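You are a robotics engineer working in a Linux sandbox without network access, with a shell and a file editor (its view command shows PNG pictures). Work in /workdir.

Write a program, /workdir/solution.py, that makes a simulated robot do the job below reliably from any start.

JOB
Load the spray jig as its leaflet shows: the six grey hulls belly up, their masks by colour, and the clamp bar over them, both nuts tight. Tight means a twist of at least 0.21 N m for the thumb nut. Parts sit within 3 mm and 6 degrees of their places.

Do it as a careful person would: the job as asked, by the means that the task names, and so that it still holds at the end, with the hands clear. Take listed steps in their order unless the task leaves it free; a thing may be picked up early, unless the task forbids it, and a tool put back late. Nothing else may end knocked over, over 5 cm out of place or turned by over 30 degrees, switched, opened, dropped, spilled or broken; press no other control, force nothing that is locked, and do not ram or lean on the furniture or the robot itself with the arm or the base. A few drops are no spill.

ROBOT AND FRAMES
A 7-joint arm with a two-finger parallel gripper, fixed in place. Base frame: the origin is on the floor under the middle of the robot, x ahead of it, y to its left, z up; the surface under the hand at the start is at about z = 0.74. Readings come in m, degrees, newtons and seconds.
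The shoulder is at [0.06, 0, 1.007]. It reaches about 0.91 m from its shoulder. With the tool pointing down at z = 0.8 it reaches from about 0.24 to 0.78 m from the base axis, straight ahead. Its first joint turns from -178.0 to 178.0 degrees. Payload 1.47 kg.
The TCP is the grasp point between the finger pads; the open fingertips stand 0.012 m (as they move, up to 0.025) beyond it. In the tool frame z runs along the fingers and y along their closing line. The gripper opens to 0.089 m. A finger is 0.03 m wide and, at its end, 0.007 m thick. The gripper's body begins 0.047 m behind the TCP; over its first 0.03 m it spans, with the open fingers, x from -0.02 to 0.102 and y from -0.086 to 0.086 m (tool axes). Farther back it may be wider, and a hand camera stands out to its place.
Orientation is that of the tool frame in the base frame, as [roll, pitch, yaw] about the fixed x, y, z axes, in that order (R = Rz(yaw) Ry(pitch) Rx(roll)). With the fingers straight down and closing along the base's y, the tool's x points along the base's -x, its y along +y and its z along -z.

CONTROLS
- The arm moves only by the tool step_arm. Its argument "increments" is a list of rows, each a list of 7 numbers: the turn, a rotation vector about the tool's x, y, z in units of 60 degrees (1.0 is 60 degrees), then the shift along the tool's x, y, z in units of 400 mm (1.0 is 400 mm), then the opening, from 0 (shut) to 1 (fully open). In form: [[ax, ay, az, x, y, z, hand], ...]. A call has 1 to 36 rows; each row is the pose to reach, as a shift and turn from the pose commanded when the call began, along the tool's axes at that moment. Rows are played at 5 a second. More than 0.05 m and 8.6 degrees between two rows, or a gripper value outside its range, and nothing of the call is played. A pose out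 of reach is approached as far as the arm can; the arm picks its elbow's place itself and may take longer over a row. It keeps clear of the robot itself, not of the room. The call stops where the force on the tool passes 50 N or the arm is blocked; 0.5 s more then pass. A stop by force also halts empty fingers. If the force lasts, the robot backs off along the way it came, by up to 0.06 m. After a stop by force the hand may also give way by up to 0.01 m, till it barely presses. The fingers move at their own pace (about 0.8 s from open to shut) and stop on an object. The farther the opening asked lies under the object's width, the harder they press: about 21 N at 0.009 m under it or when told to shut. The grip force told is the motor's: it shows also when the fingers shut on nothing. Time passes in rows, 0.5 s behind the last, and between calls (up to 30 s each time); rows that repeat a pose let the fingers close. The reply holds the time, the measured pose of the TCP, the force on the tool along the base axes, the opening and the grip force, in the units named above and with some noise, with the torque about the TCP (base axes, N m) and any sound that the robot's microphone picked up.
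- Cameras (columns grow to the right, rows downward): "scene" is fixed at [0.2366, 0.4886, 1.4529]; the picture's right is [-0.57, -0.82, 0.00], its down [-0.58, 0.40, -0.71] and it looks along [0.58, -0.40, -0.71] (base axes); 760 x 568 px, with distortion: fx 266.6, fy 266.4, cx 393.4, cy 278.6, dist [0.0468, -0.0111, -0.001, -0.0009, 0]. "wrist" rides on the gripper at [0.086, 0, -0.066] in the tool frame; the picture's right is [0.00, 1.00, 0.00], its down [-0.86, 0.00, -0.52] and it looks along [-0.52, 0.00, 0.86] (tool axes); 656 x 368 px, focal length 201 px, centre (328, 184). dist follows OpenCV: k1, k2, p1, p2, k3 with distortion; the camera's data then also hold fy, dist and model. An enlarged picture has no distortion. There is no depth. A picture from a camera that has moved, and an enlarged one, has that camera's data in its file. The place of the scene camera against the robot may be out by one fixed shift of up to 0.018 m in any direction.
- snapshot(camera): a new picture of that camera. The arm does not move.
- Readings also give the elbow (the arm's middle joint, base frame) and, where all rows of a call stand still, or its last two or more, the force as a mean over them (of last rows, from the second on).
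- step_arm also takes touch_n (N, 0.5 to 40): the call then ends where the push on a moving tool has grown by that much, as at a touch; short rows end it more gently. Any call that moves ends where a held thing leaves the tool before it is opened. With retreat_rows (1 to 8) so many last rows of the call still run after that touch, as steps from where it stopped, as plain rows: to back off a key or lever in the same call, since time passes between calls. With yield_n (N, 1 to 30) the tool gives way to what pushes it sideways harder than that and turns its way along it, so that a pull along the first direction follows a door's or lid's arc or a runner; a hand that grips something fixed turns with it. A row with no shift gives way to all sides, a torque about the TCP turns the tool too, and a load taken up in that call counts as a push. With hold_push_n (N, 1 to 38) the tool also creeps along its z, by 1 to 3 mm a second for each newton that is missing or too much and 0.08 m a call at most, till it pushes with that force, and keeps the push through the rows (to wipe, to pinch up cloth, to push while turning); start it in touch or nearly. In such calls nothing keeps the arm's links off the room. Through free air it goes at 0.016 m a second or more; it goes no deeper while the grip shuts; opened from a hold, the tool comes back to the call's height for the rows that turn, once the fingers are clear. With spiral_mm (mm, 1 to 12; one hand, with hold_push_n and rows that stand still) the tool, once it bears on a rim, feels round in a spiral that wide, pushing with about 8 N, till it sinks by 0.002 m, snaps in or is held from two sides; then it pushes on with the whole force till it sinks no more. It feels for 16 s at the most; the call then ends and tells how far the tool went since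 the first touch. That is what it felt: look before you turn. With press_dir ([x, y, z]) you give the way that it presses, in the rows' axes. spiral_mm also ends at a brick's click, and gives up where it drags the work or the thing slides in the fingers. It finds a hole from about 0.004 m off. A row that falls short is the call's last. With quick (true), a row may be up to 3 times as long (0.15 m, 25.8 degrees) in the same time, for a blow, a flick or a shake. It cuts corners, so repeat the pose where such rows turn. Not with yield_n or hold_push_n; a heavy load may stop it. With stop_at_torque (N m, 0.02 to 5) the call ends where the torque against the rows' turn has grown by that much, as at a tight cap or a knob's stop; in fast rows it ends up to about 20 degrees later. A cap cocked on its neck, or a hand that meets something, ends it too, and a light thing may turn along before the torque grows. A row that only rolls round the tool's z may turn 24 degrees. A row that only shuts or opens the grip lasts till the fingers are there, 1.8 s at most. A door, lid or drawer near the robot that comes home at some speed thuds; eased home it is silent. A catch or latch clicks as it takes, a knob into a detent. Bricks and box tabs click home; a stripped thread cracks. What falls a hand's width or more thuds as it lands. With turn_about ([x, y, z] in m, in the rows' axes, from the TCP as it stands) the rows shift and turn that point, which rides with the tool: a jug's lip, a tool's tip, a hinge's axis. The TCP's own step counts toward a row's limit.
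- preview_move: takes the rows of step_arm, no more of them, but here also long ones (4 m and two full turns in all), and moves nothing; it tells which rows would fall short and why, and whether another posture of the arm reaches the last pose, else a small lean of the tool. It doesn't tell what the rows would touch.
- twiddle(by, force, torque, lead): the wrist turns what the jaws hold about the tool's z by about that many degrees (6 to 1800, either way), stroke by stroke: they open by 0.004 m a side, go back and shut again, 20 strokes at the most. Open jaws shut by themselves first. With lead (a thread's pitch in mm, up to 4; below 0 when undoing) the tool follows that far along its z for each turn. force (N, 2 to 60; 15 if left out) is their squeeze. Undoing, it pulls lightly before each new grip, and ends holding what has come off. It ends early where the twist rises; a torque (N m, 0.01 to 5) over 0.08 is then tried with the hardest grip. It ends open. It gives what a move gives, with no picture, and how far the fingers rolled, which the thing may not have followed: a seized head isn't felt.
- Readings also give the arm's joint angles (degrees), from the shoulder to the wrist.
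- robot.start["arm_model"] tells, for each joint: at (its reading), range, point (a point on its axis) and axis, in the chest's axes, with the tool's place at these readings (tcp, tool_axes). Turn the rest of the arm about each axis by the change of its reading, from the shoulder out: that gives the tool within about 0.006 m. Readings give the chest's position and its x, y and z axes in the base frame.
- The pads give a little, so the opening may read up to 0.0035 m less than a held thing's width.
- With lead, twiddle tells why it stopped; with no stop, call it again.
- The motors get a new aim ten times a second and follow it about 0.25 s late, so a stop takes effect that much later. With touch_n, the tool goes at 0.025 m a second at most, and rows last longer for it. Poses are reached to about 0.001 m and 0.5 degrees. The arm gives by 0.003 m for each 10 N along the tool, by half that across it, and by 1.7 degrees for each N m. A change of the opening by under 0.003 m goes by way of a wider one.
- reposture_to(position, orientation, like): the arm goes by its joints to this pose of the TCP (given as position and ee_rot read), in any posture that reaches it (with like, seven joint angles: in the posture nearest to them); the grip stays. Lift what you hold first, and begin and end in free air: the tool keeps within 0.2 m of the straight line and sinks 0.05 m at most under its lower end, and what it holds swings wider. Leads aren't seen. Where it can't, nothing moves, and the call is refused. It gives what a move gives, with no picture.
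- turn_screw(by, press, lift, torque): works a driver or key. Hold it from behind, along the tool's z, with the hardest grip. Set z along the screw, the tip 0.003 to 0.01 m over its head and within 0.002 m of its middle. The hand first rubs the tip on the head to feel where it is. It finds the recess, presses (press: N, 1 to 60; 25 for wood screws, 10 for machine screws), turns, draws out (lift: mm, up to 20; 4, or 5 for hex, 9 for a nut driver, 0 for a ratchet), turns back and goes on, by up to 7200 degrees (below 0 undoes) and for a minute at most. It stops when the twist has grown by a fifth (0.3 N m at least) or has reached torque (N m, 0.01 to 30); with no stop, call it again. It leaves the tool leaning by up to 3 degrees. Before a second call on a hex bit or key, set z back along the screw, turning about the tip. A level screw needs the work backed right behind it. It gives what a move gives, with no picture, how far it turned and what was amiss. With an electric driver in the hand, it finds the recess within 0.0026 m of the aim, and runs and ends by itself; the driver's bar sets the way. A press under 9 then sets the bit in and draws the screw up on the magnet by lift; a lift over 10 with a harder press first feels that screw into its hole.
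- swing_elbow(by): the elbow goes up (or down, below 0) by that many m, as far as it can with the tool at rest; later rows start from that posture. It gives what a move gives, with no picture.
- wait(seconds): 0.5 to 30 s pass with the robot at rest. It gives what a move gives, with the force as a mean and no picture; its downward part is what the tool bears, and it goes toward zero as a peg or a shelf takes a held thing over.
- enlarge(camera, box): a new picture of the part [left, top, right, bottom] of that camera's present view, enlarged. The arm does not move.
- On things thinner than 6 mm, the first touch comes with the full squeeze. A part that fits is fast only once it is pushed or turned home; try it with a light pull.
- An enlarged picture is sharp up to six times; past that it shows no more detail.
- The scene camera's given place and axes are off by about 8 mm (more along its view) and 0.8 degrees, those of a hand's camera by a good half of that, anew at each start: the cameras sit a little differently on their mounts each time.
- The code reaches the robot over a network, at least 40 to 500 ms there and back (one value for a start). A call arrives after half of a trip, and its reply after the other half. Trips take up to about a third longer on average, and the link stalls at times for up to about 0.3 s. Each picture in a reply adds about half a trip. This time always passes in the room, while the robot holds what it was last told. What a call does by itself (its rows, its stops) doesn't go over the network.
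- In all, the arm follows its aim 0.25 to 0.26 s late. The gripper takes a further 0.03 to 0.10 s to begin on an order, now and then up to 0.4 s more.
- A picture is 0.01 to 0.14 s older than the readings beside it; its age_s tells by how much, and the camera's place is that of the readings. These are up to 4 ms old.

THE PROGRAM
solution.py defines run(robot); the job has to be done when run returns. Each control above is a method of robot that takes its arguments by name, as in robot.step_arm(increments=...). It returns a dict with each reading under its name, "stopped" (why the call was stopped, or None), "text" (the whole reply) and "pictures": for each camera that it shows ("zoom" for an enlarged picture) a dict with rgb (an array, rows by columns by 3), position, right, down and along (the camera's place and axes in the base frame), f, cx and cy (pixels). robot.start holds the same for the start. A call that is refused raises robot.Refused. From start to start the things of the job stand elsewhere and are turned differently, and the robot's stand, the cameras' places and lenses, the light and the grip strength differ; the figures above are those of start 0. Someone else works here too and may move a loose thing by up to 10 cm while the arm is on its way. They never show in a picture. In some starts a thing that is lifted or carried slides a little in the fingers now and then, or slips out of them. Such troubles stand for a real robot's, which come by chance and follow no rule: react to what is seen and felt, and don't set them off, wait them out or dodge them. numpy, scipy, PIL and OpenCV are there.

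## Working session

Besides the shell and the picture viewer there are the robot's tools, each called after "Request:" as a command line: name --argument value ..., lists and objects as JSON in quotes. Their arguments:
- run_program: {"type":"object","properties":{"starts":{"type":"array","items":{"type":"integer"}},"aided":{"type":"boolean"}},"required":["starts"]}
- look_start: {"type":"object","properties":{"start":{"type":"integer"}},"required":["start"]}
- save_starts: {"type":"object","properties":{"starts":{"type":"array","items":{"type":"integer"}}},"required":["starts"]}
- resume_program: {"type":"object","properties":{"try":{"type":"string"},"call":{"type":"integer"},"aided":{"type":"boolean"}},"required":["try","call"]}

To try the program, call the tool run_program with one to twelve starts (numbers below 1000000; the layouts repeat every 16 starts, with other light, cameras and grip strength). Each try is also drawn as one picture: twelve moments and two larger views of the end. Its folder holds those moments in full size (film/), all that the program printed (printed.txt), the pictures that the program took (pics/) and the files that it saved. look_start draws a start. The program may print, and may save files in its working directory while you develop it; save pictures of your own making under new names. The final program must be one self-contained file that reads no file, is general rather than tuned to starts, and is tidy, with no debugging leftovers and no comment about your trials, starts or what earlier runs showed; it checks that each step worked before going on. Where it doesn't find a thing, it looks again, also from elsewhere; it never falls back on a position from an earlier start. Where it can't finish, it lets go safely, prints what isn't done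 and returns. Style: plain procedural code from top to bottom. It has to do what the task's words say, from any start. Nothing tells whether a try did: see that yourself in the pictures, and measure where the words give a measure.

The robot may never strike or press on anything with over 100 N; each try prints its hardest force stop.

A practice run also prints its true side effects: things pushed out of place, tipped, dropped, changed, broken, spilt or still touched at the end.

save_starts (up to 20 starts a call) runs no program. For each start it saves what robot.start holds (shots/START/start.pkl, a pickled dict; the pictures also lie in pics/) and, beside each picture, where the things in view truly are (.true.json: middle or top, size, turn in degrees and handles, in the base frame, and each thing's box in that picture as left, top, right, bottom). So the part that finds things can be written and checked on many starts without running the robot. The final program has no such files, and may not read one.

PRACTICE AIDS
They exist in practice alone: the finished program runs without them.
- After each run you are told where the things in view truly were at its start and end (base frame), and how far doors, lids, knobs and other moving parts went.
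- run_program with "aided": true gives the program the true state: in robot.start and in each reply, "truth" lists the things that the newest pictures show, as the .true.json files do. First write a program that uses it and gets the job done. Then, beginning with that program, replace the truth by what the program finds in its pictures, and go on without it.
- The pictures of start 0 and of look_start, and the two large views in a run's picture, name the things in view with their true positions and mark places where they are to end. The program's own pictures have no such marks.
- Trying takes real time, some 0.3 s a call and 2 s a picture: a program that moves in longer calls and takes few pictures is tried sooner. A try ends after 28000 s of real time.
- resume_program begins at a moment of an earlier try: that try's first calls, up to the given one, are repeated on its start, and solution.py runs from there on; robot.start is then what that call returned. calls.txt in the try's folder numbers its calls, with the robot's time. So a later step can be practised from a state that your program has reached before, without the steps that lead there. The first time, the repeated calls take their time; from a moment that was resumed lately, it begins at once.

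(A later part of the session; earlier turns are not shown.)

```bash
cd /workdir; cat src/d_see.py src/e_jig.py src/f_find.py
```

```text
# ---------------------------------------------------------------- seeing

def photograph(robot, points=None, margin=0.0):
    """A view from the hand camera, enlarged so that it takes in the points and a margin round them."""
    middle, half = PICTURE / 2, PICTURE / 2
    if points is not None:
        points = apply(inverse(state['tool'] @ state['mount']), points)
        low, high = ((points[:, :2] + side * margin) / np.maximum(points[:, 2:], 0.01) * state['focal'] + middle for side in (-1, 1))
        low, high = np.clip(low.min(axis=0), 0, PICTURE), np.clip(high.max(axis=0), 0, PICTURE)
        half = half * max(1 / 6, *(high - low) / PICTURE)
        middle = np.clip((low + high) / 2, half, PICTURE - half)
    box = np.r_[middle - half, middle + half].round().astype(int).tolist()
    return develop(robot.enlarge(camera='wrist', box=box)['pictures']['zoom'])


def develop(picture):
    """A view: the picture with the tool's pose. The camera's reported place has a steady offset from the arm's readings."""
    told = np.eye(4)
    told[:3] = np.c_[picture['right'], picture['down'], picture['along'], picture['position']]
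    expected = inverse(state['from_base']) @ state['tool'] @ CAMERA_MOUNT
    state['offsets'].append(np.r_[told[:3, 3] - expected[:3, 3], untwist(told @ inverse(expected))[3:]])
    offset = np.median(state['offsets'], axis=0)
    camera = moved_to(twist([0, 0, 0, *-offset[3:]]) @ told, *told[:3, 3] - offset[:3])
    return {'image': np.array(picture['rgb'], np.float32) / state['white'], 'opening': state['reply']['width'],
            'tool': state['from_base'] @ camera @ inverse(CAMERA_MOUNT),
            'focal': picture['f'], 'centre': np.array([picture['cx'], picture['cy']]) - 0.5}


def camera_of(view):
    return view['tool'] @ state['mount']


def project(view, points):
    """The pixels of points that are given in the camera's frame."""
    return points[..., :2] / np.maximum(points[..., 2:], 0.001) * view['focal'] + view['centre']


def sample(view, pixels):
    pixels = pixels.astype(np.float32)
    return cv2.remap(view['image'], pixels[..., 0], pixels[..., 1], cv2.INTER_LINEAR, borderMode=cv2.BORDER_REPLICATE)


def in_sight(view, points):
    """Which points, given in the camera's frame, lie in the picture and are not hidden by the hand."""
    pixels = project(view, points)
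    seen = np.all((pixels > 2) & (pixels < np.array(view['image'].shape[1::-1]) - 3), axis=-1)
    eye, rays = state['mount'][:3, 3], points @ state['mount'][:3, :3].T + 1e-9
    for box in hand_boxes(view['opening'])[:10]:
        low, high = (box[0] - eye) / rays, (box[1] - eye) / rays
        entry, leaving = np.minimum(low, high).max(axis=-1), np.maximum(low, high).min(axis=-1)
        seen &= (entry > leaving) | (entry > 0.98) | (leaving < 0)
    return seen


def colours(view, points):
    """The colours at a grid of points, and which of them are in sight."""
    points = apply(inverse(camera_of(view)), points)
    return sample(view, project(view, points)), in_sight(view, points)


def colour_name(colour):
    red, green, blue = colour
    if blue > 1.4 * red + 0.05:
        return 'blue'
    if green > 1.13 * max(red, blue) + 0.01:
        return 'green'
    if red > 1.4 * blue + 0.05:
        return 'brown' if green < 0.685 * red else 'brass' if red > 2.3 * blue else 'wood'
    return 'black' if green < 0.35 else 'grey'


def is_cream(colour):
    """Whether a colour, or each of an array of them, has the faint yellow of the sleeves, in light or in shadow."""
    red, green, blue = np.moveaxis(colour, -1, 0)
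    return (green > 0.27) & (1.06 * blue < red) & (red < 1.4 * blue) & (green - blue > 0.35 * (red - blue)) & (green < 1.02 * red)


def shade(image):
    """Brightness on a scale on which an edge is about as strong in shadow as in light."""
    return np.log(image + 0.25)


def grid(middle, reach, z, step):
    xs, ys = (np.arange(middle[k] - reach[k], middle[k] + reach[k], step) for k in (0, 1))
    return np.dstack(np.meshgrid(xs, ys, [z]))


def edges_near(view, shape, place, values, reach):
    """For each point of a shape in sight: the edges across it in the picture, their weights, and how the values move it."""
    at = place(values)
    shape = shape[showing(shape, inverse(at)[:3, 3]) & in_sight(view, apply(at, shape[:, 0]))]
    steps = np.arange(-int(reach) - 2, int(reach) + 3)
    if not len(shape):
        return np.zeros((0, len(steps) - 4)), np.zeros((0, len(steps) - 4)), np.zeros((0, len(values)))
    pixels = project(view, apply(at, shape[:, 0]))
    along = project(view, apply(at, shape[:, 0] + 1e-4 * shape[:, 1])) - pixels
    along /= np.linalg.norm(along, axis=1, keepdims=True) + 1e-12
    across = along[:, ::-1] * [1, -1]
    profile = np.mean([sample(view, (pixels + k * along)[:, None] + steps[:, None] * across[:, None]) for k in (-1, 0, 1)], axis=0)
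    rise = np.linalg.norm(shade(profile[:, 2:]) - shade(profile[:, :-2]), axis=2)
    before, peak, after = rise[:, :-2], rise[:, 1:-1], rise[:, 2:]
    offsets = steps[2:-2] + np.clip(0.5 * (before - after) / np.minimum(before - 2 * peak + after, -1e-6), -1, 1)
    weights = ((peak >= before) & (peak > after)) * peak ** 2 / (peak ** 2 + FAINT_EDGE ** 2)
    slopes = [((project(view, apply(place(values + 1e-5 * unit), shape[:, 0])) - pixels) * across).sum(axis=1) / 1e-5 for unit in np.eye(len(values))]
    return offsets, weights, np.transpose(slopes)


def align(sights, spread, reach):
    """Fits shapes to pictures. A sight is a view, a shape, and the shape's pose in the camera's frame as a function of
    the values sought; spread tells how far each may lie from zero. Returns them and the share of edges that was found."""
    values, spread = np.zeros(len(spread)), np.array(spread)
    for reach in (reach, max(reach / 2, 4), 4):
        offsets, weights, slopes = (np.vstack(rows) for rows in zip(*[edges_near(*sight, values, reach) for sight in sights]))
        change = np.zeros(len(values))
        for blur in np.geomspace(reach / 2, max(reach / 6, 1), 12):
            pull = weights * np.exp(-0.5 * ((offsets - (slopes @ change)[:, None]) / blur) ** 2)
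            total = pull.sum(axis=1) + 1e-9
            trusted = slopes.T * total / (total + 0.3) / (2 + blur) ** 2
            change = np.linalg.solve(trusted @ slopes + np.diag(spread ** -2), trusted @ ((pull * offsets).sum(axis=1) / total) - values / spread ** 2)
        values = values + change
    return values, pull.max(axis=1).sum() / max(len(pull), 20)


# ---------------------------------------------------------------- the jig and its leaflet

def balance(view):
    """Takes the bright things in a view, other than glare, to be white."""
    image = view['image'][(view['image'] * state['white']).max(axis=2) < 252]
    low, high = np.percentile(image.sum(axis=1), (75, 90))
    white = np.median(image[(image.sum(axis=1) >= low) & (image.sum(axis=1) <= high)], axis=0)
    view['image'] /= white
    state['white'] = state['white'] * white


def labels_in(view, middle, reach, step):
    """The middles of the red patches that have the size of the jig's labels."""
    points = grid(middle, (reach, reach), PLATE, step)
    image, seen = colours(view, points)
    red, green, blue = image.transpose(2, 0, 1)
    count, patches = cv2.connectedComponents(np.uint8(seen & (np.minimum(red - 2 * green + blue, red - blue) > 0.25 * red + 0.03)))
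    found = []
    for number in range(1, count):
        centre, sides, _ = cv2.minAreaRect(np.float32(points[patches == number][:, :2] * 1000))
        if 11 < min(sides) < 26 and 28 < max(sides) < 46:
            found.append(np.array([*centre, 1000 * PLATE]) / 1000)
    return found


def jig_in(view):
    """The jig's pose from two labels with grey plate between them, or None."""
    for left, right in permutations(labels_in(view, view['tool'][:2, 3], 0.6, 0.002), 2):
        x, y, _ = right - left
        jig = pose(*(left + right)[:2] / 2, 0, np.degrees(np.arctan2(y, x))) @ pose(y=-LABEL_Y)
        if abs(np.hypot(x, y) - 2 * LABEL_X) < 0.025 and apply(inverse(jig), shoulder())[1] < 0:
            image, seen = colours(view, apply(jig, grid((0, -0.04), (0.17, 0.02), PLATE, 0.004)))
            if np.mean((image.min(axis=2) > np.maximum(0.3, 0.7 * image.max(axis=2))) & seen) > 0.75:
                return jig
    return None


def fit_labels(sightings, mount_spread):
    """Finds the jig's pose, and how the camera really sits on the hand, from close pictures of the two labels."""
    def place(view, side, base):
        return lambda values: (inverse(camera_of(view) @ twist((base + values)[:6])) @ shifted_jig(base + values)
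                               @ pose(side * LABEL_X, LABEL_Y, PLATE))

    def shifted_jig(values):
        return state['jig'] @ pose(values[6], values[7], 0, np.degrees(values[8]))

    def misfit(values):
        return np.hstack([values / spread] + [project(view, place(view, side, 0)(values)[:3, 3]) - pixel for view, side, pixel in sightings])

    spread = np.r_[np.repeat([0.004, 0.02], 3) * mount_spread, 0.02, 0.02, 0.05]
    rough = least_squares(misfit, np.zeros(9), x_scale=spread, loss='soft_l1', f_scale=3).x
    fine, support = align([(view, SHAPES['label'], place(view, side, rough)) for view, side, _ in sightings], spread, 10)
    state['jig'], state['mount'] = shifted_jig(rough + fine), state['mount'] @ twist((rough + fine)[:6])
    return support


def sight_label(view, side):
    """A list with the sighting of a label in a view, if it is there."""
    found = labels_in(view, apply(state['jig'], [side * LABEL_X, LABEL_Y, PLATE]), 0.05, 0.0005)
    return [(view, side, project(view, apply(inverse(camera_of(view)), point))) for point in found[:1]]


def largest_patch(points, chosen):
    """The pose, length and width of the largest patch among the chosen points of a grid. The pose's x runs along it."""
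    chosen = cv2.morphologyEx(np.uint8(chosen), cv2.MORPH_OPEN, np.ones((3, 3)))
    count, patches, measures, _ = cv2.connectedComponentsWithStats(chosen)
    if count < 2:
        return np.eye(4), 0.0, 0.0
    centre, sides, angle = cv2.minAreaRect(np.float32(1000 * points[patches == 1 + np.argmax(measures[1:, 4])][:, :2]))
    angle += 90 * (sides[0] < sides[1])
    return pose(centre[0] / 1000, centre[1] / 1000, 0, (angle + 90) % 180 - 90), max(sides) / 1000, min(sides) / 1000


def board_in(view):
    """The pose of the wooden board on which the bar and the washers lie, from its front edge, or None."""
    points = grid((0, -0.15), (0.3, 0.08), TABLE + BOARD[2], 0.001)
    red, green, blue = colours(view, points)[0].transpose(2, 0, 1)
    at, length, width = largest_patch(points, (red > 1.3 * blue) & (red < 2.3 * blue) & (green > 0.7 * red))
    return at @ pose(0, (BOARD[1] - width) / 2, TABLE) if abs(length - BOARD[0]) < 0.02 else None


def mask_colours_in(view):
    """The masks' colours from left to right, read along the blue bar in the leaflet's view from above, or None."""
    points = grid((0.135, 0.05), (0.085, 0.03), 0, 0.0005)
    red, _, blue = colours(view, apply(LEAFLET, points))[0].transpose(2, 0, 1)
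    bar, length, _ = largest_patch(points, blue > 1.4 * red + 0.05)
    names = []
    for nest in NESTS:
        spots = np.vstack([grid((nest, side), (0.019, 0.016), 0, 0.002) for side in (-0.035, 0.035)])
        image, seen = colours(view, apply(LEAFLET @ bar, spots * length / 0.396))
        votes = [colour_name(colour) for colour in image[seen]]
        names += [name for name, share in (('green', 0.25), ('brown', 0.25), ('black', 0.55)) if votes.count(name) > share * seen.size][:1]
    return names if length > 0.09 and len(names) == len(NESTS) else None


# ---------------------------------------------------------------- finding parts in a view
# A part is a dict with its kind, colour and pose, and with its seat once it is in place.

def is_round(kind):
    return KINDS[kind]['size'][0] == KINDS[kind]['size'][1]


def middle_of(part):
    return apply(part['pose'], [0, 0, KINDS[part['kind']]['size'][2] / 2])


def colour_of(view, kind, at):
    """The name of the colour that a part's top face has, if the part lies at that pose, in the light round it."""
    angles = np.linspace(0, 2 * np.pi, 40)
    loop = np.c_[np.cos(angles), np.sin(angles), np.zeros(40)]
    loop = loop / np.linalg.norm(loop, 2 if is_round(kind) else np.inf, axis=1, keepdims=True) * KINDS[kind]['size']
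    (face, around), seen = colours(view, apply(at @ pose(z=KINDS[kind]['face']), [0.36 * loop, 0.8 * loop]))
    light = np.clip(np.percentile(around.mean(axis=1), 75), 0.5, 1.2)
    return colour_name(np.median(face[seen[0]], axis=0) / light) if seen[0].mean() > 0.8 else None


def edge_field(image):
    """At each pixel, the cosine and sine of twice the edge's direction, scaled by how clear the edge is."""
    across, down = cv2.Sobel(shade(image), -1, 1, 0) / 4, cv2.Sobel(shade(image), -1, 0, 1) / 4
    field = np.dstack([(down ** 2 - across ** 2).sum(axis=2), -2 * (across * down).sum(axis=2)])
    return field / ((across ** 2 + down ** 2).sum(axis=2, keepdims=True) + FAINT_EDGE ** 2)


def doubled(runs):
    """Directions in the form in which an edge field holds them."""
    angles = 2 * np.arctan2(runs[:, 1], runs[:, 0])
    return np.c_[np.cos(angles), np.sin(angles)]


def likely_places(kind, view, middle, reach, floor):
    """Poses at which the picture's edges run as the part's top edges would, the best first."""
    shape, face, step = SHAPES[kind], KINDS[kind]['face'], max(0.001, KINDS[kind]['size'][0] / 220)
    shape = shape[showing(shape, UP + [0, 1e-3, 0]) & (np.abs(shape[:, 0, 2] - face) < 0.005)]
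    margin = int(np.linalg.norm(shape[:, 0, :2], axis=1).max() / step) + 1
    points = grid(middle, np.add(reach, margin * step), floor + face, step)
    image, seen = colours(view, points)
    field = cv2.GaussianBlur(edge_field(image) * seen[..., None], (0, 0), 1)
    yaws, scores = np.arange(0, 1 if is_round(kind) else 180, min(5, 200 / margin)), []
    for yaw in yaws:
        spots, runs = (shape[:, :2] @ pose(yaw=yaw)[:2, :3].T).transpose(1, 0, 2)
        template = np.zeros((2 * margin + 1, 2 * margin + 1, 2), np.float32)
        np.add.at(template, tuple(np.round(spots.T[::-1] / step).astype(int) + margin), doubled(runs))
        scores.append(cv2.matchTemplate(field, template, cv2.TM_CCORR) / len(shape))
    best = np.max(scores, axis=0)
    rows, columns = np.nonzero((best == cv2.dilate(best, np.ones((9, 9)))) & (best > max(0.1, 0.35 * best.max())))
    return [pose(*points[row + margin, column + margin, :2], floor, yaws[np.argmax([score[row, column] for score in scores])])
            for row, column in sorted(zip(rows, columns), key=lambda peak: -best[peak])[:40]]


def likely_hulls(view, middle, reach, floor):
    """Poses at which two dark spots lie where a hull has its screw holes."""
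    points = grid(middle, np.add(reach, 0.05), floor + BELLY, 0.0007)
    image, seen = colours(view, points)
    grey = cv2.GaussianBlur(shade(image).mean(axis=2), (0, 0), 1.3)
    depth = cv2.erode(grey, cv2.circle(np.zeros((15, 15), np.uint8), (7, 7), 6, 1)) - grey
    spots = points[(depth == cv2.dilate(depth, np.ones((9, 9)))) & (depth > 0.06) & seen]
    places = [pose(*first[:2], floor, np.degrees(np.arctan2(*(second - first)[1::-1]))) @ pose(x=0.0425)
              for first, second in permutations(spots, 2) if abs(np.linalg.norm(second - first) - 0.0685) < 0.003]
    return [at for at in places if np.all(np.abs(at[:2, 3] - middle) < reach)]


def likely_sleeves(view, middle, reach, floor):
    """Poses, standing or lying, in which a sleeve has the outline of a cream patch, and those at which its end may show."""
    camera, places = camera_of(view), []
    cream = cv2.morphologyEx(np.uint8(is_cream(cv2.GaussianBlur(view['image'], (0, 0), 1))), cv2.MORPH_OPEN, np.ones((5, 5)))
    for contour in cv2.findContours(cream, cv2.RETR_EXTERNAL, cv2.CHAIN_APPROX_SIMPLE)[0]:
        patch, guesses = np.float32(cv2.convexHull(contour)), []
        ray = camera[:3, :3] @ [*(cv2.minAreaRect(patch)[0] - view['centre']) / view['focal'], 1]
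        for at in [pose(z=floor)] + [pose(z=floor, yaw=yaw) @ FALLEN for yaw in range(0, 180, 10)]:
            height = middle_of({'kind': 'sleeve', 'pose': at})[2]
            at = pose(*(camera[:3, 3] + ray * (height - camera[2, 3]) / ray[2])[:2]) @ at
            outline = cv2.convexHull(np.float32(project(view, apply(inverse(camera) @ at, SHAPES['sleeve'][:, 0]))))
            shared = cv2.intersectConvexConvex(outline, patch)[0]
            guesses.append((shared / (cv2.contourArea(outline) + cv2.contourArea(patch) - shared + 1), at))
        places += [at for likeness, at in (guesses[0], max(guesses[1:], key=lambda guess: guess[0])) if likeness > 0.4]
    places = [at for at in places if np.all(np.abs(at[:2, 3] - middle) < np.add(reach, 0.02))]
    return places + likely_places('sleeve', view, middle, reach, floor)[:12]


def fit(views, kind, guess, spread, leeway):
    """The pose of a part near a guess, and the share of its edges that the pictures show there.
    A sleeve has few edges, so it must show its colour as well."""
    def place(view):
        return lambda values: inverse(camera_of(view)) @ guess @ twist(values)

    reach = np.clip(leeway * views[0]['focal'] / np.linalg.norm((guess - camera_of(views[0]))[:3, 3]), 4, 60)
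    values, support = align([(view, SHAPES[kind], place(view)) for view in views], np.maximum(spread, 1e-6), reach)
    at = guess @ twist(values)
    if kind == 'sleeve':
        image, seen = colours(views[0], apply(at, [box_points((-0.0045, -0.0045, 0.003), (0.0045, 0.0045, 0.034))]))
        support *= min(1, 1.5 * is_cream(image[seen]).sum() / max(seen.sum(), 1))
    return at, support


def fit_askew(view, kind, guess, shares):
    """As fit, for a part that may lean or lie on top of something: the best of fits from several tilts,
    and from these shares of the way to the camera."""
    middle = middle_of({'kind': kind, 'pose': guess})
    ray = camera_of(view)[:3, 3] - middle
    spread = [0.004, 0.004, 0.004, 0.15, 0.15, 0.1 * (not is_round(kind))]
    starts = [pose(*middle + share * ray, 0, pitch, roll) @ pose(*-middle) @ guess
              for share, pitch, roll in product(shares, (0, -18, 18), (0, -18, 18))]
    best, _ = max((fit([view], kind, start, spread, 0.003) for start in starts), key=lambda result: result[1])
    return fit([view], kind, best, spread, 0.002)


def parts_in(view, kind, middle, reach, askew):
    """What may be parts of one kind in a region of a view. If they may lie askew, several heights and tilts are tried."""
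    found, likely = [], {'hull': likely_hulls, 'sleeve': likely_sleeves}.get(kind, partial(likely_places, kind))
    for floor in (0.743, 0.757, 0.772, 0.787) if askew else [KINDS[kind]['floor']]:
        for guess in likely(view, middle, reach, floor):
            colour = 'cream' if kind == 'sleeve' else colour_of(view, kind, guess)
            if colour in KINDS[kind]['colours']:
                spread = [0.005, 0.005, 0.008, 0, 0, 0] if is_round(kind) else [0.005, 0.005, 0.0005, 0, 0, 0.1]
                spread[3:5] = [0.1 * (askew or lean(guess) > 45)] * 2
                spread[2] += 0.005 * askew
                at, support = fit([view], kind, guess, spread, 0.002 if kind == 'hull' else 0.004)
                found.append({'kind': kind, 'colour': colour, 'pose': at, 'support': support, 'seat': None, 'eye': camera_of(view)[:3, 3]})
    distinct = []
    for part in sorted(found, key=lambda part: -part['support']):
        if all(part['colour'] != other['colour'] or overlap(part, other) < 0.6 for other in distinct):
            distinct.append(part)
    for part in distinct[:10] if askew and kind != 'bar' else []:
        part['pose'], part['support'] = fit_askew(view, kind, part['pose'], [0])
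    # A fit that is partly hidden, or free to lean, finds more of its edges by chance, so it is worth less.
    for part in distinct:
        part['worth'] = part['support'] * colours(view, [body_points(part)])[1].mean() - KINDS[kind]['least'] - 0.1 * askew
    return [part for part in distinct if part['support'] > KINDS[kind]['least'] and part['worth'] > -0.1]


def overlap(first, second):
    """The share of the smaller of two parts that the other covers, as seen from above."""
    outlines = [cv2.convexHull(np.float32(1000 * body_points(part)[:, :2])) for part in (first, second)]
    return cv2.intersectConvexConvex(*outlines)[0] / min(cv2.contourArea(outline) for outline in outlines)


def body_points(part):
    length, width, height = KINDS[part['kind']]['size']
    return apply(part['pose'], box_points((-length / 2, -width / 2, 0), (length / 2, width / 2, height)))


def search(view, part, pivot, ranges):
    """Looks for a part round its supposed pose, within so many metres along and degrees about the pivot's axes.
    Returns its pose and the share of its edges that the picture shows there."""
    from_pivot, local = inverse(camera_of(view)) @ pivot, inverse(pivot) @ part['pose']
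    shape = placed(SHAPES[part['kind']], local)
    shape = shape[showing(shape, inverse(from_pivot)[:3, 3]) & in_sight(view, apply(from_pivot, shape[:, 0]))]
    if len(shape) < 20:
        return part['pose'], 0.0
    blur = 0.0006 * view['focal'] / np.linalg.norm(from_pivot[:3, 3])
    field = {'image': cv2.GaussianBlur(edge_field(cv2.GaussianBlur(view['image'], (0, 0), 1)), (0, 0), blur)}
    steps = np.repeat([0.001, np.degrees(0.001 / np.linalg.norm(shape[:, 0], axis=1).max())], 3)
    values = [np.arange(-(limit // step), limit // step + 1) * step for limit, step in zip(ranges, steps)]
    shifts, guesses = np.array(list(product(*values[:3]))), []
    for turn in product(*values[3:]):
        turned = placed(shape, from_pivot @ twist([0, 0, 0, *np.radians(turn)]))
        runs = doubled(project(view, turned[:, 0] + 1e-4 * turned[:, 1]) - project(view, turned[:, 0]))
        scores = (sample(field, project(view, turned[:, 0] + (shifts @ from_pivot[:3, :3].T)[:, None])) * runs).sum(axis=(1, 2))
        guesses += [(scores[best], np.r_[shifts[best], np.radians(turn)]) for best in np.argsort(-scores)[:2]]
    guesses.sort(key=lambda guess: -guess[0])
    starts = [part['pose']] + [pivot @ twist(guess) @ local for _, guess in guesses[:4]]
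    spread = [0.001, 0.001, 0.001] + ([0.08, 0.08, 0] if is_round(part['kind']) else [0.02, 0.02, 0.02])
    best, _ = max((fit([view], part['kind'], start, spread, 0.0015) for start in starts), key=lambda result: result[1])
    return fit([view], part['kind'], best, spread, 0.001)
```

```bash
cd /workdir; cat src/g_survey.py src/h_plan.py
```

```text
# ---------------------------------------------------------------- getting to know the bench

OVER_JIG = hand_pose(0, -0.06, 0.98, 90, 15)

# From where the bench is looked over, and the middle and reach of the region seen. The last one is the jig.
REGIONS = ((hand_pose(0.28, 0.017, 0.97, 0, 22), (0.34, 0.02), (0.13, 0.26)),
           (hand_pose(0, -0.13, 0.97, 90), (0, -0.15), (0.27, 0.09)),
           (hand_pose(-0.28, 0.017, 0.97, 180, 22), (-0.34, 0.02), (0.13, 0.26)),
           (OVER_JIG, (0, 0), (0.25, 0.08)))


def corners(middle, reach):
    return [(*np.add(middle, np.multiply(reach, signs)), z) for signs in product((-1, 1), repeat=2) for z in (TABLE, 0.77)]


def look_from(robot, station, points=None, margin=0.0):
    travel(robot, station, FULL_OPENING)
    play(robot, [state['aim']])
    return photograph(robot, points, margin)


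def label_middle(side):
    return apply(state['jig'], [side * LABEL_X, LABEL_Y, PLATE])


def take_stance(robot, direction):
    """Brings the arm into its usual posture, high up, with the hand looking out in a direction of the base frame."""
    move(robot, raised(state['aim'], max(0, 1.08 - state['aim'][2, 3])))
    station = hand_pose(*(SHOULDER + 0.32 * outward(direction))[:2], 1.08, direction + 90, 20)
    orientation = Rotation.from_matrix(station[:3, :3]).as_euler('xyz', degrees=True)
    note(robot.reposture_to(position=station[:3, 3].tolist(), orientation=orientation.tolist(), like=[direction, -25, 0, 125, 0, 85, -105]))
    state['aim'] = state['tool']


def unwind_arm(robot):
    """The arm picks its elbow's place itself, and may end up with its upper arm turned right round."""
    if abs(state['reply']['joint angles'][2]) > 90:
        travel(robot, OVER_JIG)
        take_stance(robot, wrap(bearing((0, 0)) - heading(state['from_base'])))


def find_jig(robot):
    """Looks round the robot till the jig shows, and makes it the origin."""
    for direction in (15, 50, -20, 85, -55, 120, -90):
        take_stance(robot, direction)
        view = photograph(robot)
        balance(view)
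        jig = jig_in(view)
        if jig is not None:
            change_frame(jig)
            return
    raise Trouble('the jig was not found')


def sight_labels_from_above(robot):
    left = look_from(robot, OVER_JIG, [label_middle(-1)], 0.04)
    return sight_label(left, -1) + sight_label(photograph(robot, [label_middle(1)], 0.04), 1)


def measure_jig(robot):
    """Fixes the jig's pose, and the camera's on the hand, from pictures of the labels from several sides."""
    sightings = sight_labels_from_above(robot)
    if len(sightings) == 2:
        fit_labels(sightings, 0.001)
    for side, turn, back, aside in ((-1, 90, -0.01, 0), (-1, -90, 0.07, 0.08), (1, -90, -0.01, 0), (1, 90, 0.07, -0.08)):
        label = label_middle(side)
        station = pose(*label[:2], 0.845, bearing(label) + turn) @ hand_pose(-back, -aside, 0, 0)
        sightings += sight_label(look_from(robot, station, [label], 0.04), side)
    measured = len(sightings) >= 5 and fit_labels(sightings, 1) > 0.5
    change_frame(state['jig'])
    return measured


def follow_jig(robot):
    """The jig is not fixed to the bench. If it has shifted, so have the parts in it."""
    sightings, before = sight_labels_from_above(robot), state['jig']
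    if len(sightings) == 2:
        fit_labels(sightings, 0.001)
    for part in state['parts']:
        if part['seat'] is not None:
            part['pose'] = state['jig'] @ inverse(before) @ part['pose']


def read_leaflet(robot):
    """The seats that the leaflet shows, each with the kind and colour of its part."""
    panel = apply(LEAFLET, grid((0.135, 0.05), (0.08, 0.03), 0, 0.02).reshape(-1, 3))
    for station in (hand_pose(0.11, -0.01, 0.87, 0), hand_pose(0.135, -0.03, 0.88, 90, 25), hand_pose(0.09, -0.03, 0.90, 0)):
        masks = mask_colours_in(look_from(robot, station, panel, 0.01))
        if masks:
            return [{'kind': kind, 'colour': masks[number] if kind == 'mask' else KINDS[kind]['colours'][0],
                     'pose': pose(place, 0, step['seat'], step['yaw'])}
                    for kind, step in STEPS.items() for number, place in enumerate(step['places'])]
    raise Trouble('the leaflet could not be read')


def survey(robot, sought=None, attempt=0):
    """Finds the loose parts. Those of a sought kind may have been dropped, so they are also looked for askew and on the jig.
    Each further attempt looks from somewhat elsewhere."""
    shift, found = pose(*0.025 * min(attempt, 1) * outward(140 * attempt)), []
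    for station, middle, reach in REGIONS if sought else REGIONS[:-1]:
        view = look_from(robot, shift @ station, corners(middle, reach), 0.01)
        if station is not OVER_JIG:
            balance(view)
            found += [part for kind in KINDS for part in parts_in(view, kind, middle, reach, False)]
            state['board'] = board_in(view) if state['board'] is None and middle[0] == 0 else state['board']
        found += parts_in(view, sought, middle, reach, True) if sought else []
    admit(found, sought)


def lift_out(part, room):
    """A picture tells distances poorly, so a small part that seems sunk into something is moved up along the line of sight."""
    width, _, height = KINDS[part['kind']]['size']
    slant = np.radians(lean(part['pose']))
    depth = (height * np.cos(slant) + width * np.sin(slant)) / 2 - 0.0015
    ray = part['eye'] - middle_of(part)
    while middle_of(part)[2] - depth < TABLE or clearance([middle_of(part) - depth * UP], room) <= 0:
        part['pose'] = pose(*0.001 * ray / ray[2]) @ part['pose']


def in_line(part, other):
    """Whether the line of sight to a part passes through the middle of another."""
    ray = middle_of(part) - part['eye']
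    return np.linalg.norm(np.cross(ray, middle_of(other) - part['eye'])) < 0.014 * np.linalg.norm(ray)


def clash(part, other, sought):
    """Whether a find is a known part seen again, or a piece of one. Only what may have been dropped can lie on top of other parts."""
    if matches(part, other):
        return overlap(part, other) > (0.6 if part['kind'] == sought else 0.25) or in_line(part, other) or (not other['seat'] and in_line(other, part))
    return sought not in (part['kind'], other['kind']) and overlap(part, other) > 0.25


def admit(found, sought):
    """Keeps the clearest finds, as many as the leaflet calls for. One that a close look has not borne out counts for less."""
    state['parts'] = [part for part in state['parts'] if part['seat']]
    room = [(into, half, rounding) for into, half, rounding in solids(None) if not rounding]
    for part in found:
        if is_round(part['kind']):
            lift_out(part, room)
        part['worth'] -= 0.15 * sum(np.linalg.norm(middle_of(part) - spot) < 0.02 for spot in state['doubts'])
    for part in sorted(found, key=lambda part: (list(KINDS).index(part['kind']), -part['worth'])):
        wanted = sum(matches(seat, part) for seat in state['seats']) - sum(matches(other, part) for other in state['parts'])
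        if wanted and not any(clash(part, other, sought) for other in state['parts']):
            state['parts'].append(part)


def matches(first, second):
    return (first['kind'], first['colour']) == (second['kind'], second['colour'])


def free_seats(kind):
    return [seat for seat in state['seats'] if seat['kind'] == kind and not any(part['seat'] is seat for part in state['parts'])]


# ---------------------------------------------------------------- planning
# A plan names the tool's pose at the part, the opening with which it comes, and the width that it should find there.

def solids(leaving_out):
    """What stands on the bench and round it, as boxes: the pose of the underside, the size, and the rounding of the sides."""
    jig, board = state['jig'], state['board']
    boxes = [(pose(y=0.369), (2, 0.2, 2), 0), (LEAFLET @ pose(0, 0.155, -0.3), (0.43, 0.31, 0.3), 0), (jig, (0.456, 0.14, PLATE), 0)]
    for side in (-1, 1):
        boxes += [(pose(side * 0.71), (0.4, 2, 0.8), 0), (pose(side * 0.69, 0.27), (0.4, 0.4, 1), 0),
                  (jig @ pose(y=side * 0.059), (0.33, 0.005, 0.777), 0), (jig @ pose(STUDS[side > 0]), (0.006, 0.006, 0.81), 0.003)]
        if board is not None:
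            boxes += [(board @ pose(side * BOARD[0] / 4), (BOARD[0] / 2, *BOARD[1:]), 0),
                      (board @ pose(side * 0.13, 0.027), (0.012, 0.026, 0.014), 0), (board @ pose(side * 0.025, -0.027), (0.012, 0.026, 0.013), 0)]
    for part in state['parts']:
        if part is not leaving_out:
            size = KINDS[part['kind']]['size']
            boxes += [(part['pose'], size, size[0] / 2 * is_round(part['kind']))] + [(part['pose'], KNOB, 0)] * (part['kind'] == 'mask')
    return [(inverse(at @ pose(z=size[2] / 2)), np.array(size) / 2, rounding) for at, size, rounding in boxes]


def clearance(points, room):
    least = 1.0
    for into, half, rounding in room:
        beyond = np.abs(apply(into, points)) - half
        least = min(least, np.maximum(np.hypot(*np.maximum(beyond[:, :2] + rounding, 0).T) - rounding, beyond[:, 2]).min())
    return least


@lru_cache
def hand_points(*openings):
    return np.vstack([box_points(*box) for box in hand_boxes(openings[0])] + [box_points(*box) for box in hand_boxes(openings[1])[[0, 4]]])


def crowding(tool, opening, width, room):
    """A cost for how near the hand comes to other things while its fingers go from one opening to another."""
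    points = apply(tool, hand_points(opening, width))
    gap = min(clearance(points, room), 2 * (points[:, 2].min() - TABLE))
    return np.inf if gap < 0.001 else max(0, 1 - gap / 0.005)


def strain(tool):
    """A cost for how awkward a pose is for the arm."""
    span, bend, wrist = posture(tool)
    if tool[2, 2] > -0.55 or not 0.17 < span < 0.628 or bend < 22 or abs(wrist) > 148:
        return np.inf
    return lean(tool) / 10 + (wrist / 120) ** 4 + max(0, span - 0.61) * 50 + max(0, 30 - bend) / 8


def shunned(tool):
    """Whether both of the last two setbacks came over this place, with the fingers closing this way."""
    return sum(np.linalg.norm((tool - at)[:2, 3]) < 0.025 and abs(tool[:3, 1] @ at[:3, 1]) > 0.95 for at in state['setbacks'][-2:]) == 2


def holds(part, pitches):
    """The poses in which the fingers can close on a part: strain, tool, width, and the part's pose as it is taken."""
    kind, poses, found = part['kind'], [part['pose']], []
    length, width, height = KNOB if kind == 'mask' else KINDS[kind]['size']
    yaw_step, pitch_step = (15, 10) if is_round(kind) else (90 if kind == 'mask' else 180, 5)
    if is_round(kind):
        level = poses[0] @ pose(yaw=np.degrees(np.arctan2(poses[0][2, 1], poses[0][2, 0])) * (lean(poses[0]) > 5))
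        poses = [level, level @ pose(z=height, roll=180)]
    sides = [(at, pose(z=STEPS[kind]['grip'], yaw=yaw), length if yaw % 180 else width) for at in poses for yaw in range(0, 360, yaw_step)]
    sides += [(poses[0], pose(z=height / 2, pitch=90) @ pose(yaw=yaw), height) for yaw in (90, 270) if kind == 'sleeve']
    for (at, side, across), pitch in product(sides, range(pitches[0], pitches[1] + 1, pitch_step)):
        tool = at @ side @ hand_pose(0, 0, 0, 0, pitch)
        if tool[2, 2] < -0.55 and abs(tool[2, 1]) < 0.5 and not shunned(tool):
            # The more the fingers slant, the nearer to their lower corner they take the part. Upright, they may take it off their middle.
            slant = np.degrees(np.arcsin(tool[2, 0]))
            edge = np.sign(slant) * np.interp(abs(slant), (0, 10, 45), (0, 0.0125 if kind in ('washer', 'nut') else 0.0033, 0.015))
            tool = raised(tool @ pose(edge, 0, -fingertip(across)), (0.015 - abs(edge)) * abs(tool[2, 0]) - 0.005)
            offsets = (0, -0.009, 0.009) if any(pitches) and abs(edge) < 0.003 else (0,)
            found += [(strain(tool) + 80 * abs(offset), tool @ pose(offset), across, at) for offset in offsets]
    return sorted(found, key=lambda hold: hold[0])


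def best_goal(kind, goals, grip, width, room):
    """Of several poses for a held part, the easiest to set it down in, and the cost of that.
    A washer is so thin that the fingertips may come to rest beside it."""
    least, best = np.inf, None
    for cost, number in sorted((strain(goal @ inverse(grip)), number) for number, goal in enumerate(goals)):
        if cost < least:
            cost += crowding(raised(goals[number] @ inverse(grip), 0.005 * (kind == 'washer')), width + RELEASE, width, room)
        if cost < least:
            least, best = cost, goals[number]
    return least, best


def carrying_plan(part, goals, pitches):
    """The easiest grasp with which a part can be taken to one of the goals, or None. Where room is tight, the fingers open
    less or stay higher. A washer gives them so little to hold that they go down till they bear on what it lies on."""
    room, least, best = solids(part), np.inf, None
    stride, count, sink = {'washer': (0.001, 4, 0.002), 'hull': (0.002, 3, 0)}.get(part['kind'], (0.002, 4, 0))
    for cost, tool, width, at in holds(part, pitches) if goals else []:
        if cost >= least:
            break
        extra, lift, spare = min((crowding(raised(tool, lift * stride), width + spare, width, room) + 0.45 * lift + 0.6 * (spare < 0.01), lift, spare)
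                                 for lift, spare in product(range(count), (0.013, 0.006)))
        if cost + extra < least:
            tool = raised(tool, lift * stride - sink)
            cost += extra + best_goal(part['kind'], goals, inverse(tool) @ at, width, room)[0]
            if cost < least:
                least, best = cost, {'tool': tool, 'opening': width + spare, 'width': width, 'pose': at}
    return best


def seat_for(part):
    """A small part goes to the nearest seat. The nests are filled from the far end, so that little is carried over full ones."""
    seats = [seat for seat in free_seats(part['kind']) if matches(seat, part)]
    return (min if is_round(part['kind']) else max)(seats, key=lambda seat: abs(seat['pose'][0, 3] - middle_of(part)[0]))


def poses_in(seat):
    turns = range(0, 360, 15 if is_round(seat['kind']) else 360 if seat['kind'] == 'hull' else 180)
    return [state['jig'] @ seat['pose'] @ pose(yaw=turn) for turn in turns]


def free_spots(part):
    """Poses in which a part can be set aside: the bar's on its board, the others' on bare bench within easy reach."""
    if part['kind'] == 'bar':
        return [] if state['board'] is None else [state['board'] @ pose(0, 0.027, 0.014, turn) for turn in (0, 180)]
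    room, spots = solids(part), []
    turns = [pose(yaw=turn) for turn in (range(-90, 91, 45) if part['kind'] == 'hull' else range(0, 360, 45))]
    if part['kind'] == 'sleeve':
        turns += [pose(yaw=turn) @ FALLEN @ pose(yaw=spin) for turn in (-90, 90) for spin in (0, 180)]
    for x, y in grid((0, -0.04), (0.39, 0.15), 0, 0.03).reshape(-1, 3)[:, :2]:
        distance = np.hypot(*(x, y) - shoulder()[:2])
        for turn in turns if 0.33 < distance < 0.6 else []:
            spot = pose(x, y, TABLE, bearing((x, y))) @ turn
            points = body_points({**part, 'pose': spot})
            gap = clearance(points, room)
            if gap > 0.012 and points[:, 1].min() > -0.225:
                spots.append((distance - 10 * min(gap, 0.03), spot))
    return [spot for _, spot in sorted(spots, key=lambda spot: spot[0])[:60]]


def seating_plan(part):
    return carrying_plan(part, poses_in(seat_for(part)), STEPS[part['kind']]['pitches'])


def regrasping_plan(part):
    return carrying_plan(part, free_spots(part), {'hull': (-30, 30), 'bar': (0, 0), 'sleeve': (-90, 90)}.get(part['kind'], (-50, 50)))


def pressing_pose(point, turn, slant):
    """The shut fingers with their lower edge on a point, slanting towards the robot, the camera away from the leaflet."""
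    side = np.sign(point[0])
    edge = pose(0, -side * np.sign(slant) * 0.006, -fingertip(0))
    return pose(*point, -side * turn, roll=slant) @ hand_pose(0, 0, 0, 90 - 90 * side) @ edge


def clear_pulls(part, room):
    """The shifts by which a part can slide to an open place beside the jig, each with a cost."""
    points, middle, pulls = body_points(part), middle_of(part), []
    needed = min(0.008, clearance(points, room) - 0.001)
    for x, y in product((0.30, 0.33, 0.36, 0.39), (-0.18, -0.12, -0.06, 0, 0.06, 0.12)):
        pull = np.array([np.sign(middle[0]) * x, y, middle[2]]) - middle
        gap, distance = clearance(points + pull, room), np.linalg.norm((middle + pull - shoulder())[:2])
        swept = np.vstack([points + share * pull for share in np.linspace(0.05, 1, 12)])
        if np.linalg.norm(pull) > 0.04 and gap > 0.008 and clearance(swept, room) > needed:
            pulls.append((100 * max(0, distance - 0.61) + 5 * np.linalg.norm(pull) + 200 * max(0, 0.02 - gap), pull))
    return pulls


def dragging_plan(part):
    """For a part on the bench that is too far off or too hemmed in to be gripped: the poses between which the fingers draw it."""
    if part['kind'] not in ('hull', 'mask') or body_points(part)[:, 2].min() > TABLE + 0.004 or lean(part['pose']) > 5:
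        return None
    room, plans = solids(part), []
    pulls = clear_pulls(part, room)
    spots = [(0, 0, KNOB[2])] if part['kind'] == 'mask' else [(along, 0, BELLY) for along in (0, -0.02, 0.02)]
    for spot, turn, slant in product(spots, range(-10, 41, 10), (0, 10, 20, 30, 35, 40, 45, 50, 55)):
        point = apply(part['pose'], spot)
        tool = pressing_pose(point, turn, slant)
        cost = strain(tool) + 100 * abs(spot[0]) + 3 * (slant == 0)
        if cost < np.inf and crowding(tool, 0.0, 0.0, room) < 0.5:
            for (effort, pull), last in product(pulls, {min(slant, 15), min(slant, 1)}):
                end = pressing_pose(point + pull, turn, last)
                plans.append((cost + effort + strain(end) + 3 * (last < 10), {'tool': tool, 'opening': 0.0, 'end': end, 'pull': pull}))
    for cost, plan in sorted(plans, key=lambda plan: plan[0]):
        if cost < np.inf and all(crowding(at, 0.0, 0.0, room) < 0.5 for at in line(plan['tool'], plan['end'])):
            return plan
    return None


def looking_plan(part):
    """For a part that has been seen only from afar: a pose over which to see it better."""
    room = solids(part)
    for cost, tool, _, _ in [] if part.get('measured') else holds(part, (-20, 50)):
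        if cost + crowding(raised(tool, HOVER), 0.03, 0.03, room) < np.inf:
            return {'tool': tool, 'opening': 0.03}
    return None


def choose(kind):
    """The part to deal with next, and how. What lies loose on the jig comes first, then what can go straight to its seat."""
    loose = [part for part in state['parts'] if part['seat'] is None]
    loose.sort(key=lambda part: -abs(middle_of(part)[0]) if is_round(kind) else np.linalg.norm(middle_of(part) - shoulder()))
    due = [part for part in loose if part['kind'] == kind]
    due = [part for part in due if np.all(np.abs(middle_of(part)[:2]) < (0.24, 0.085))] or due
    if not due:
        raise Trouble(f'no loose {kind} was found')
    in_the_way = [part for part in loose if part is not due[0] and np.linalg.norm(middle_of(part) - middle_of(due[0])) < 0.12]
    for way, part in [*product((seating_plan, regrasping_plan, dragging_plan, looking_plan), due), *product([regrasping_plan], in_the_way)]:
        plan = way(part)
        if plan:
            return part, way, plan
    raise Trouble(f'no {kind} can be reached')
```

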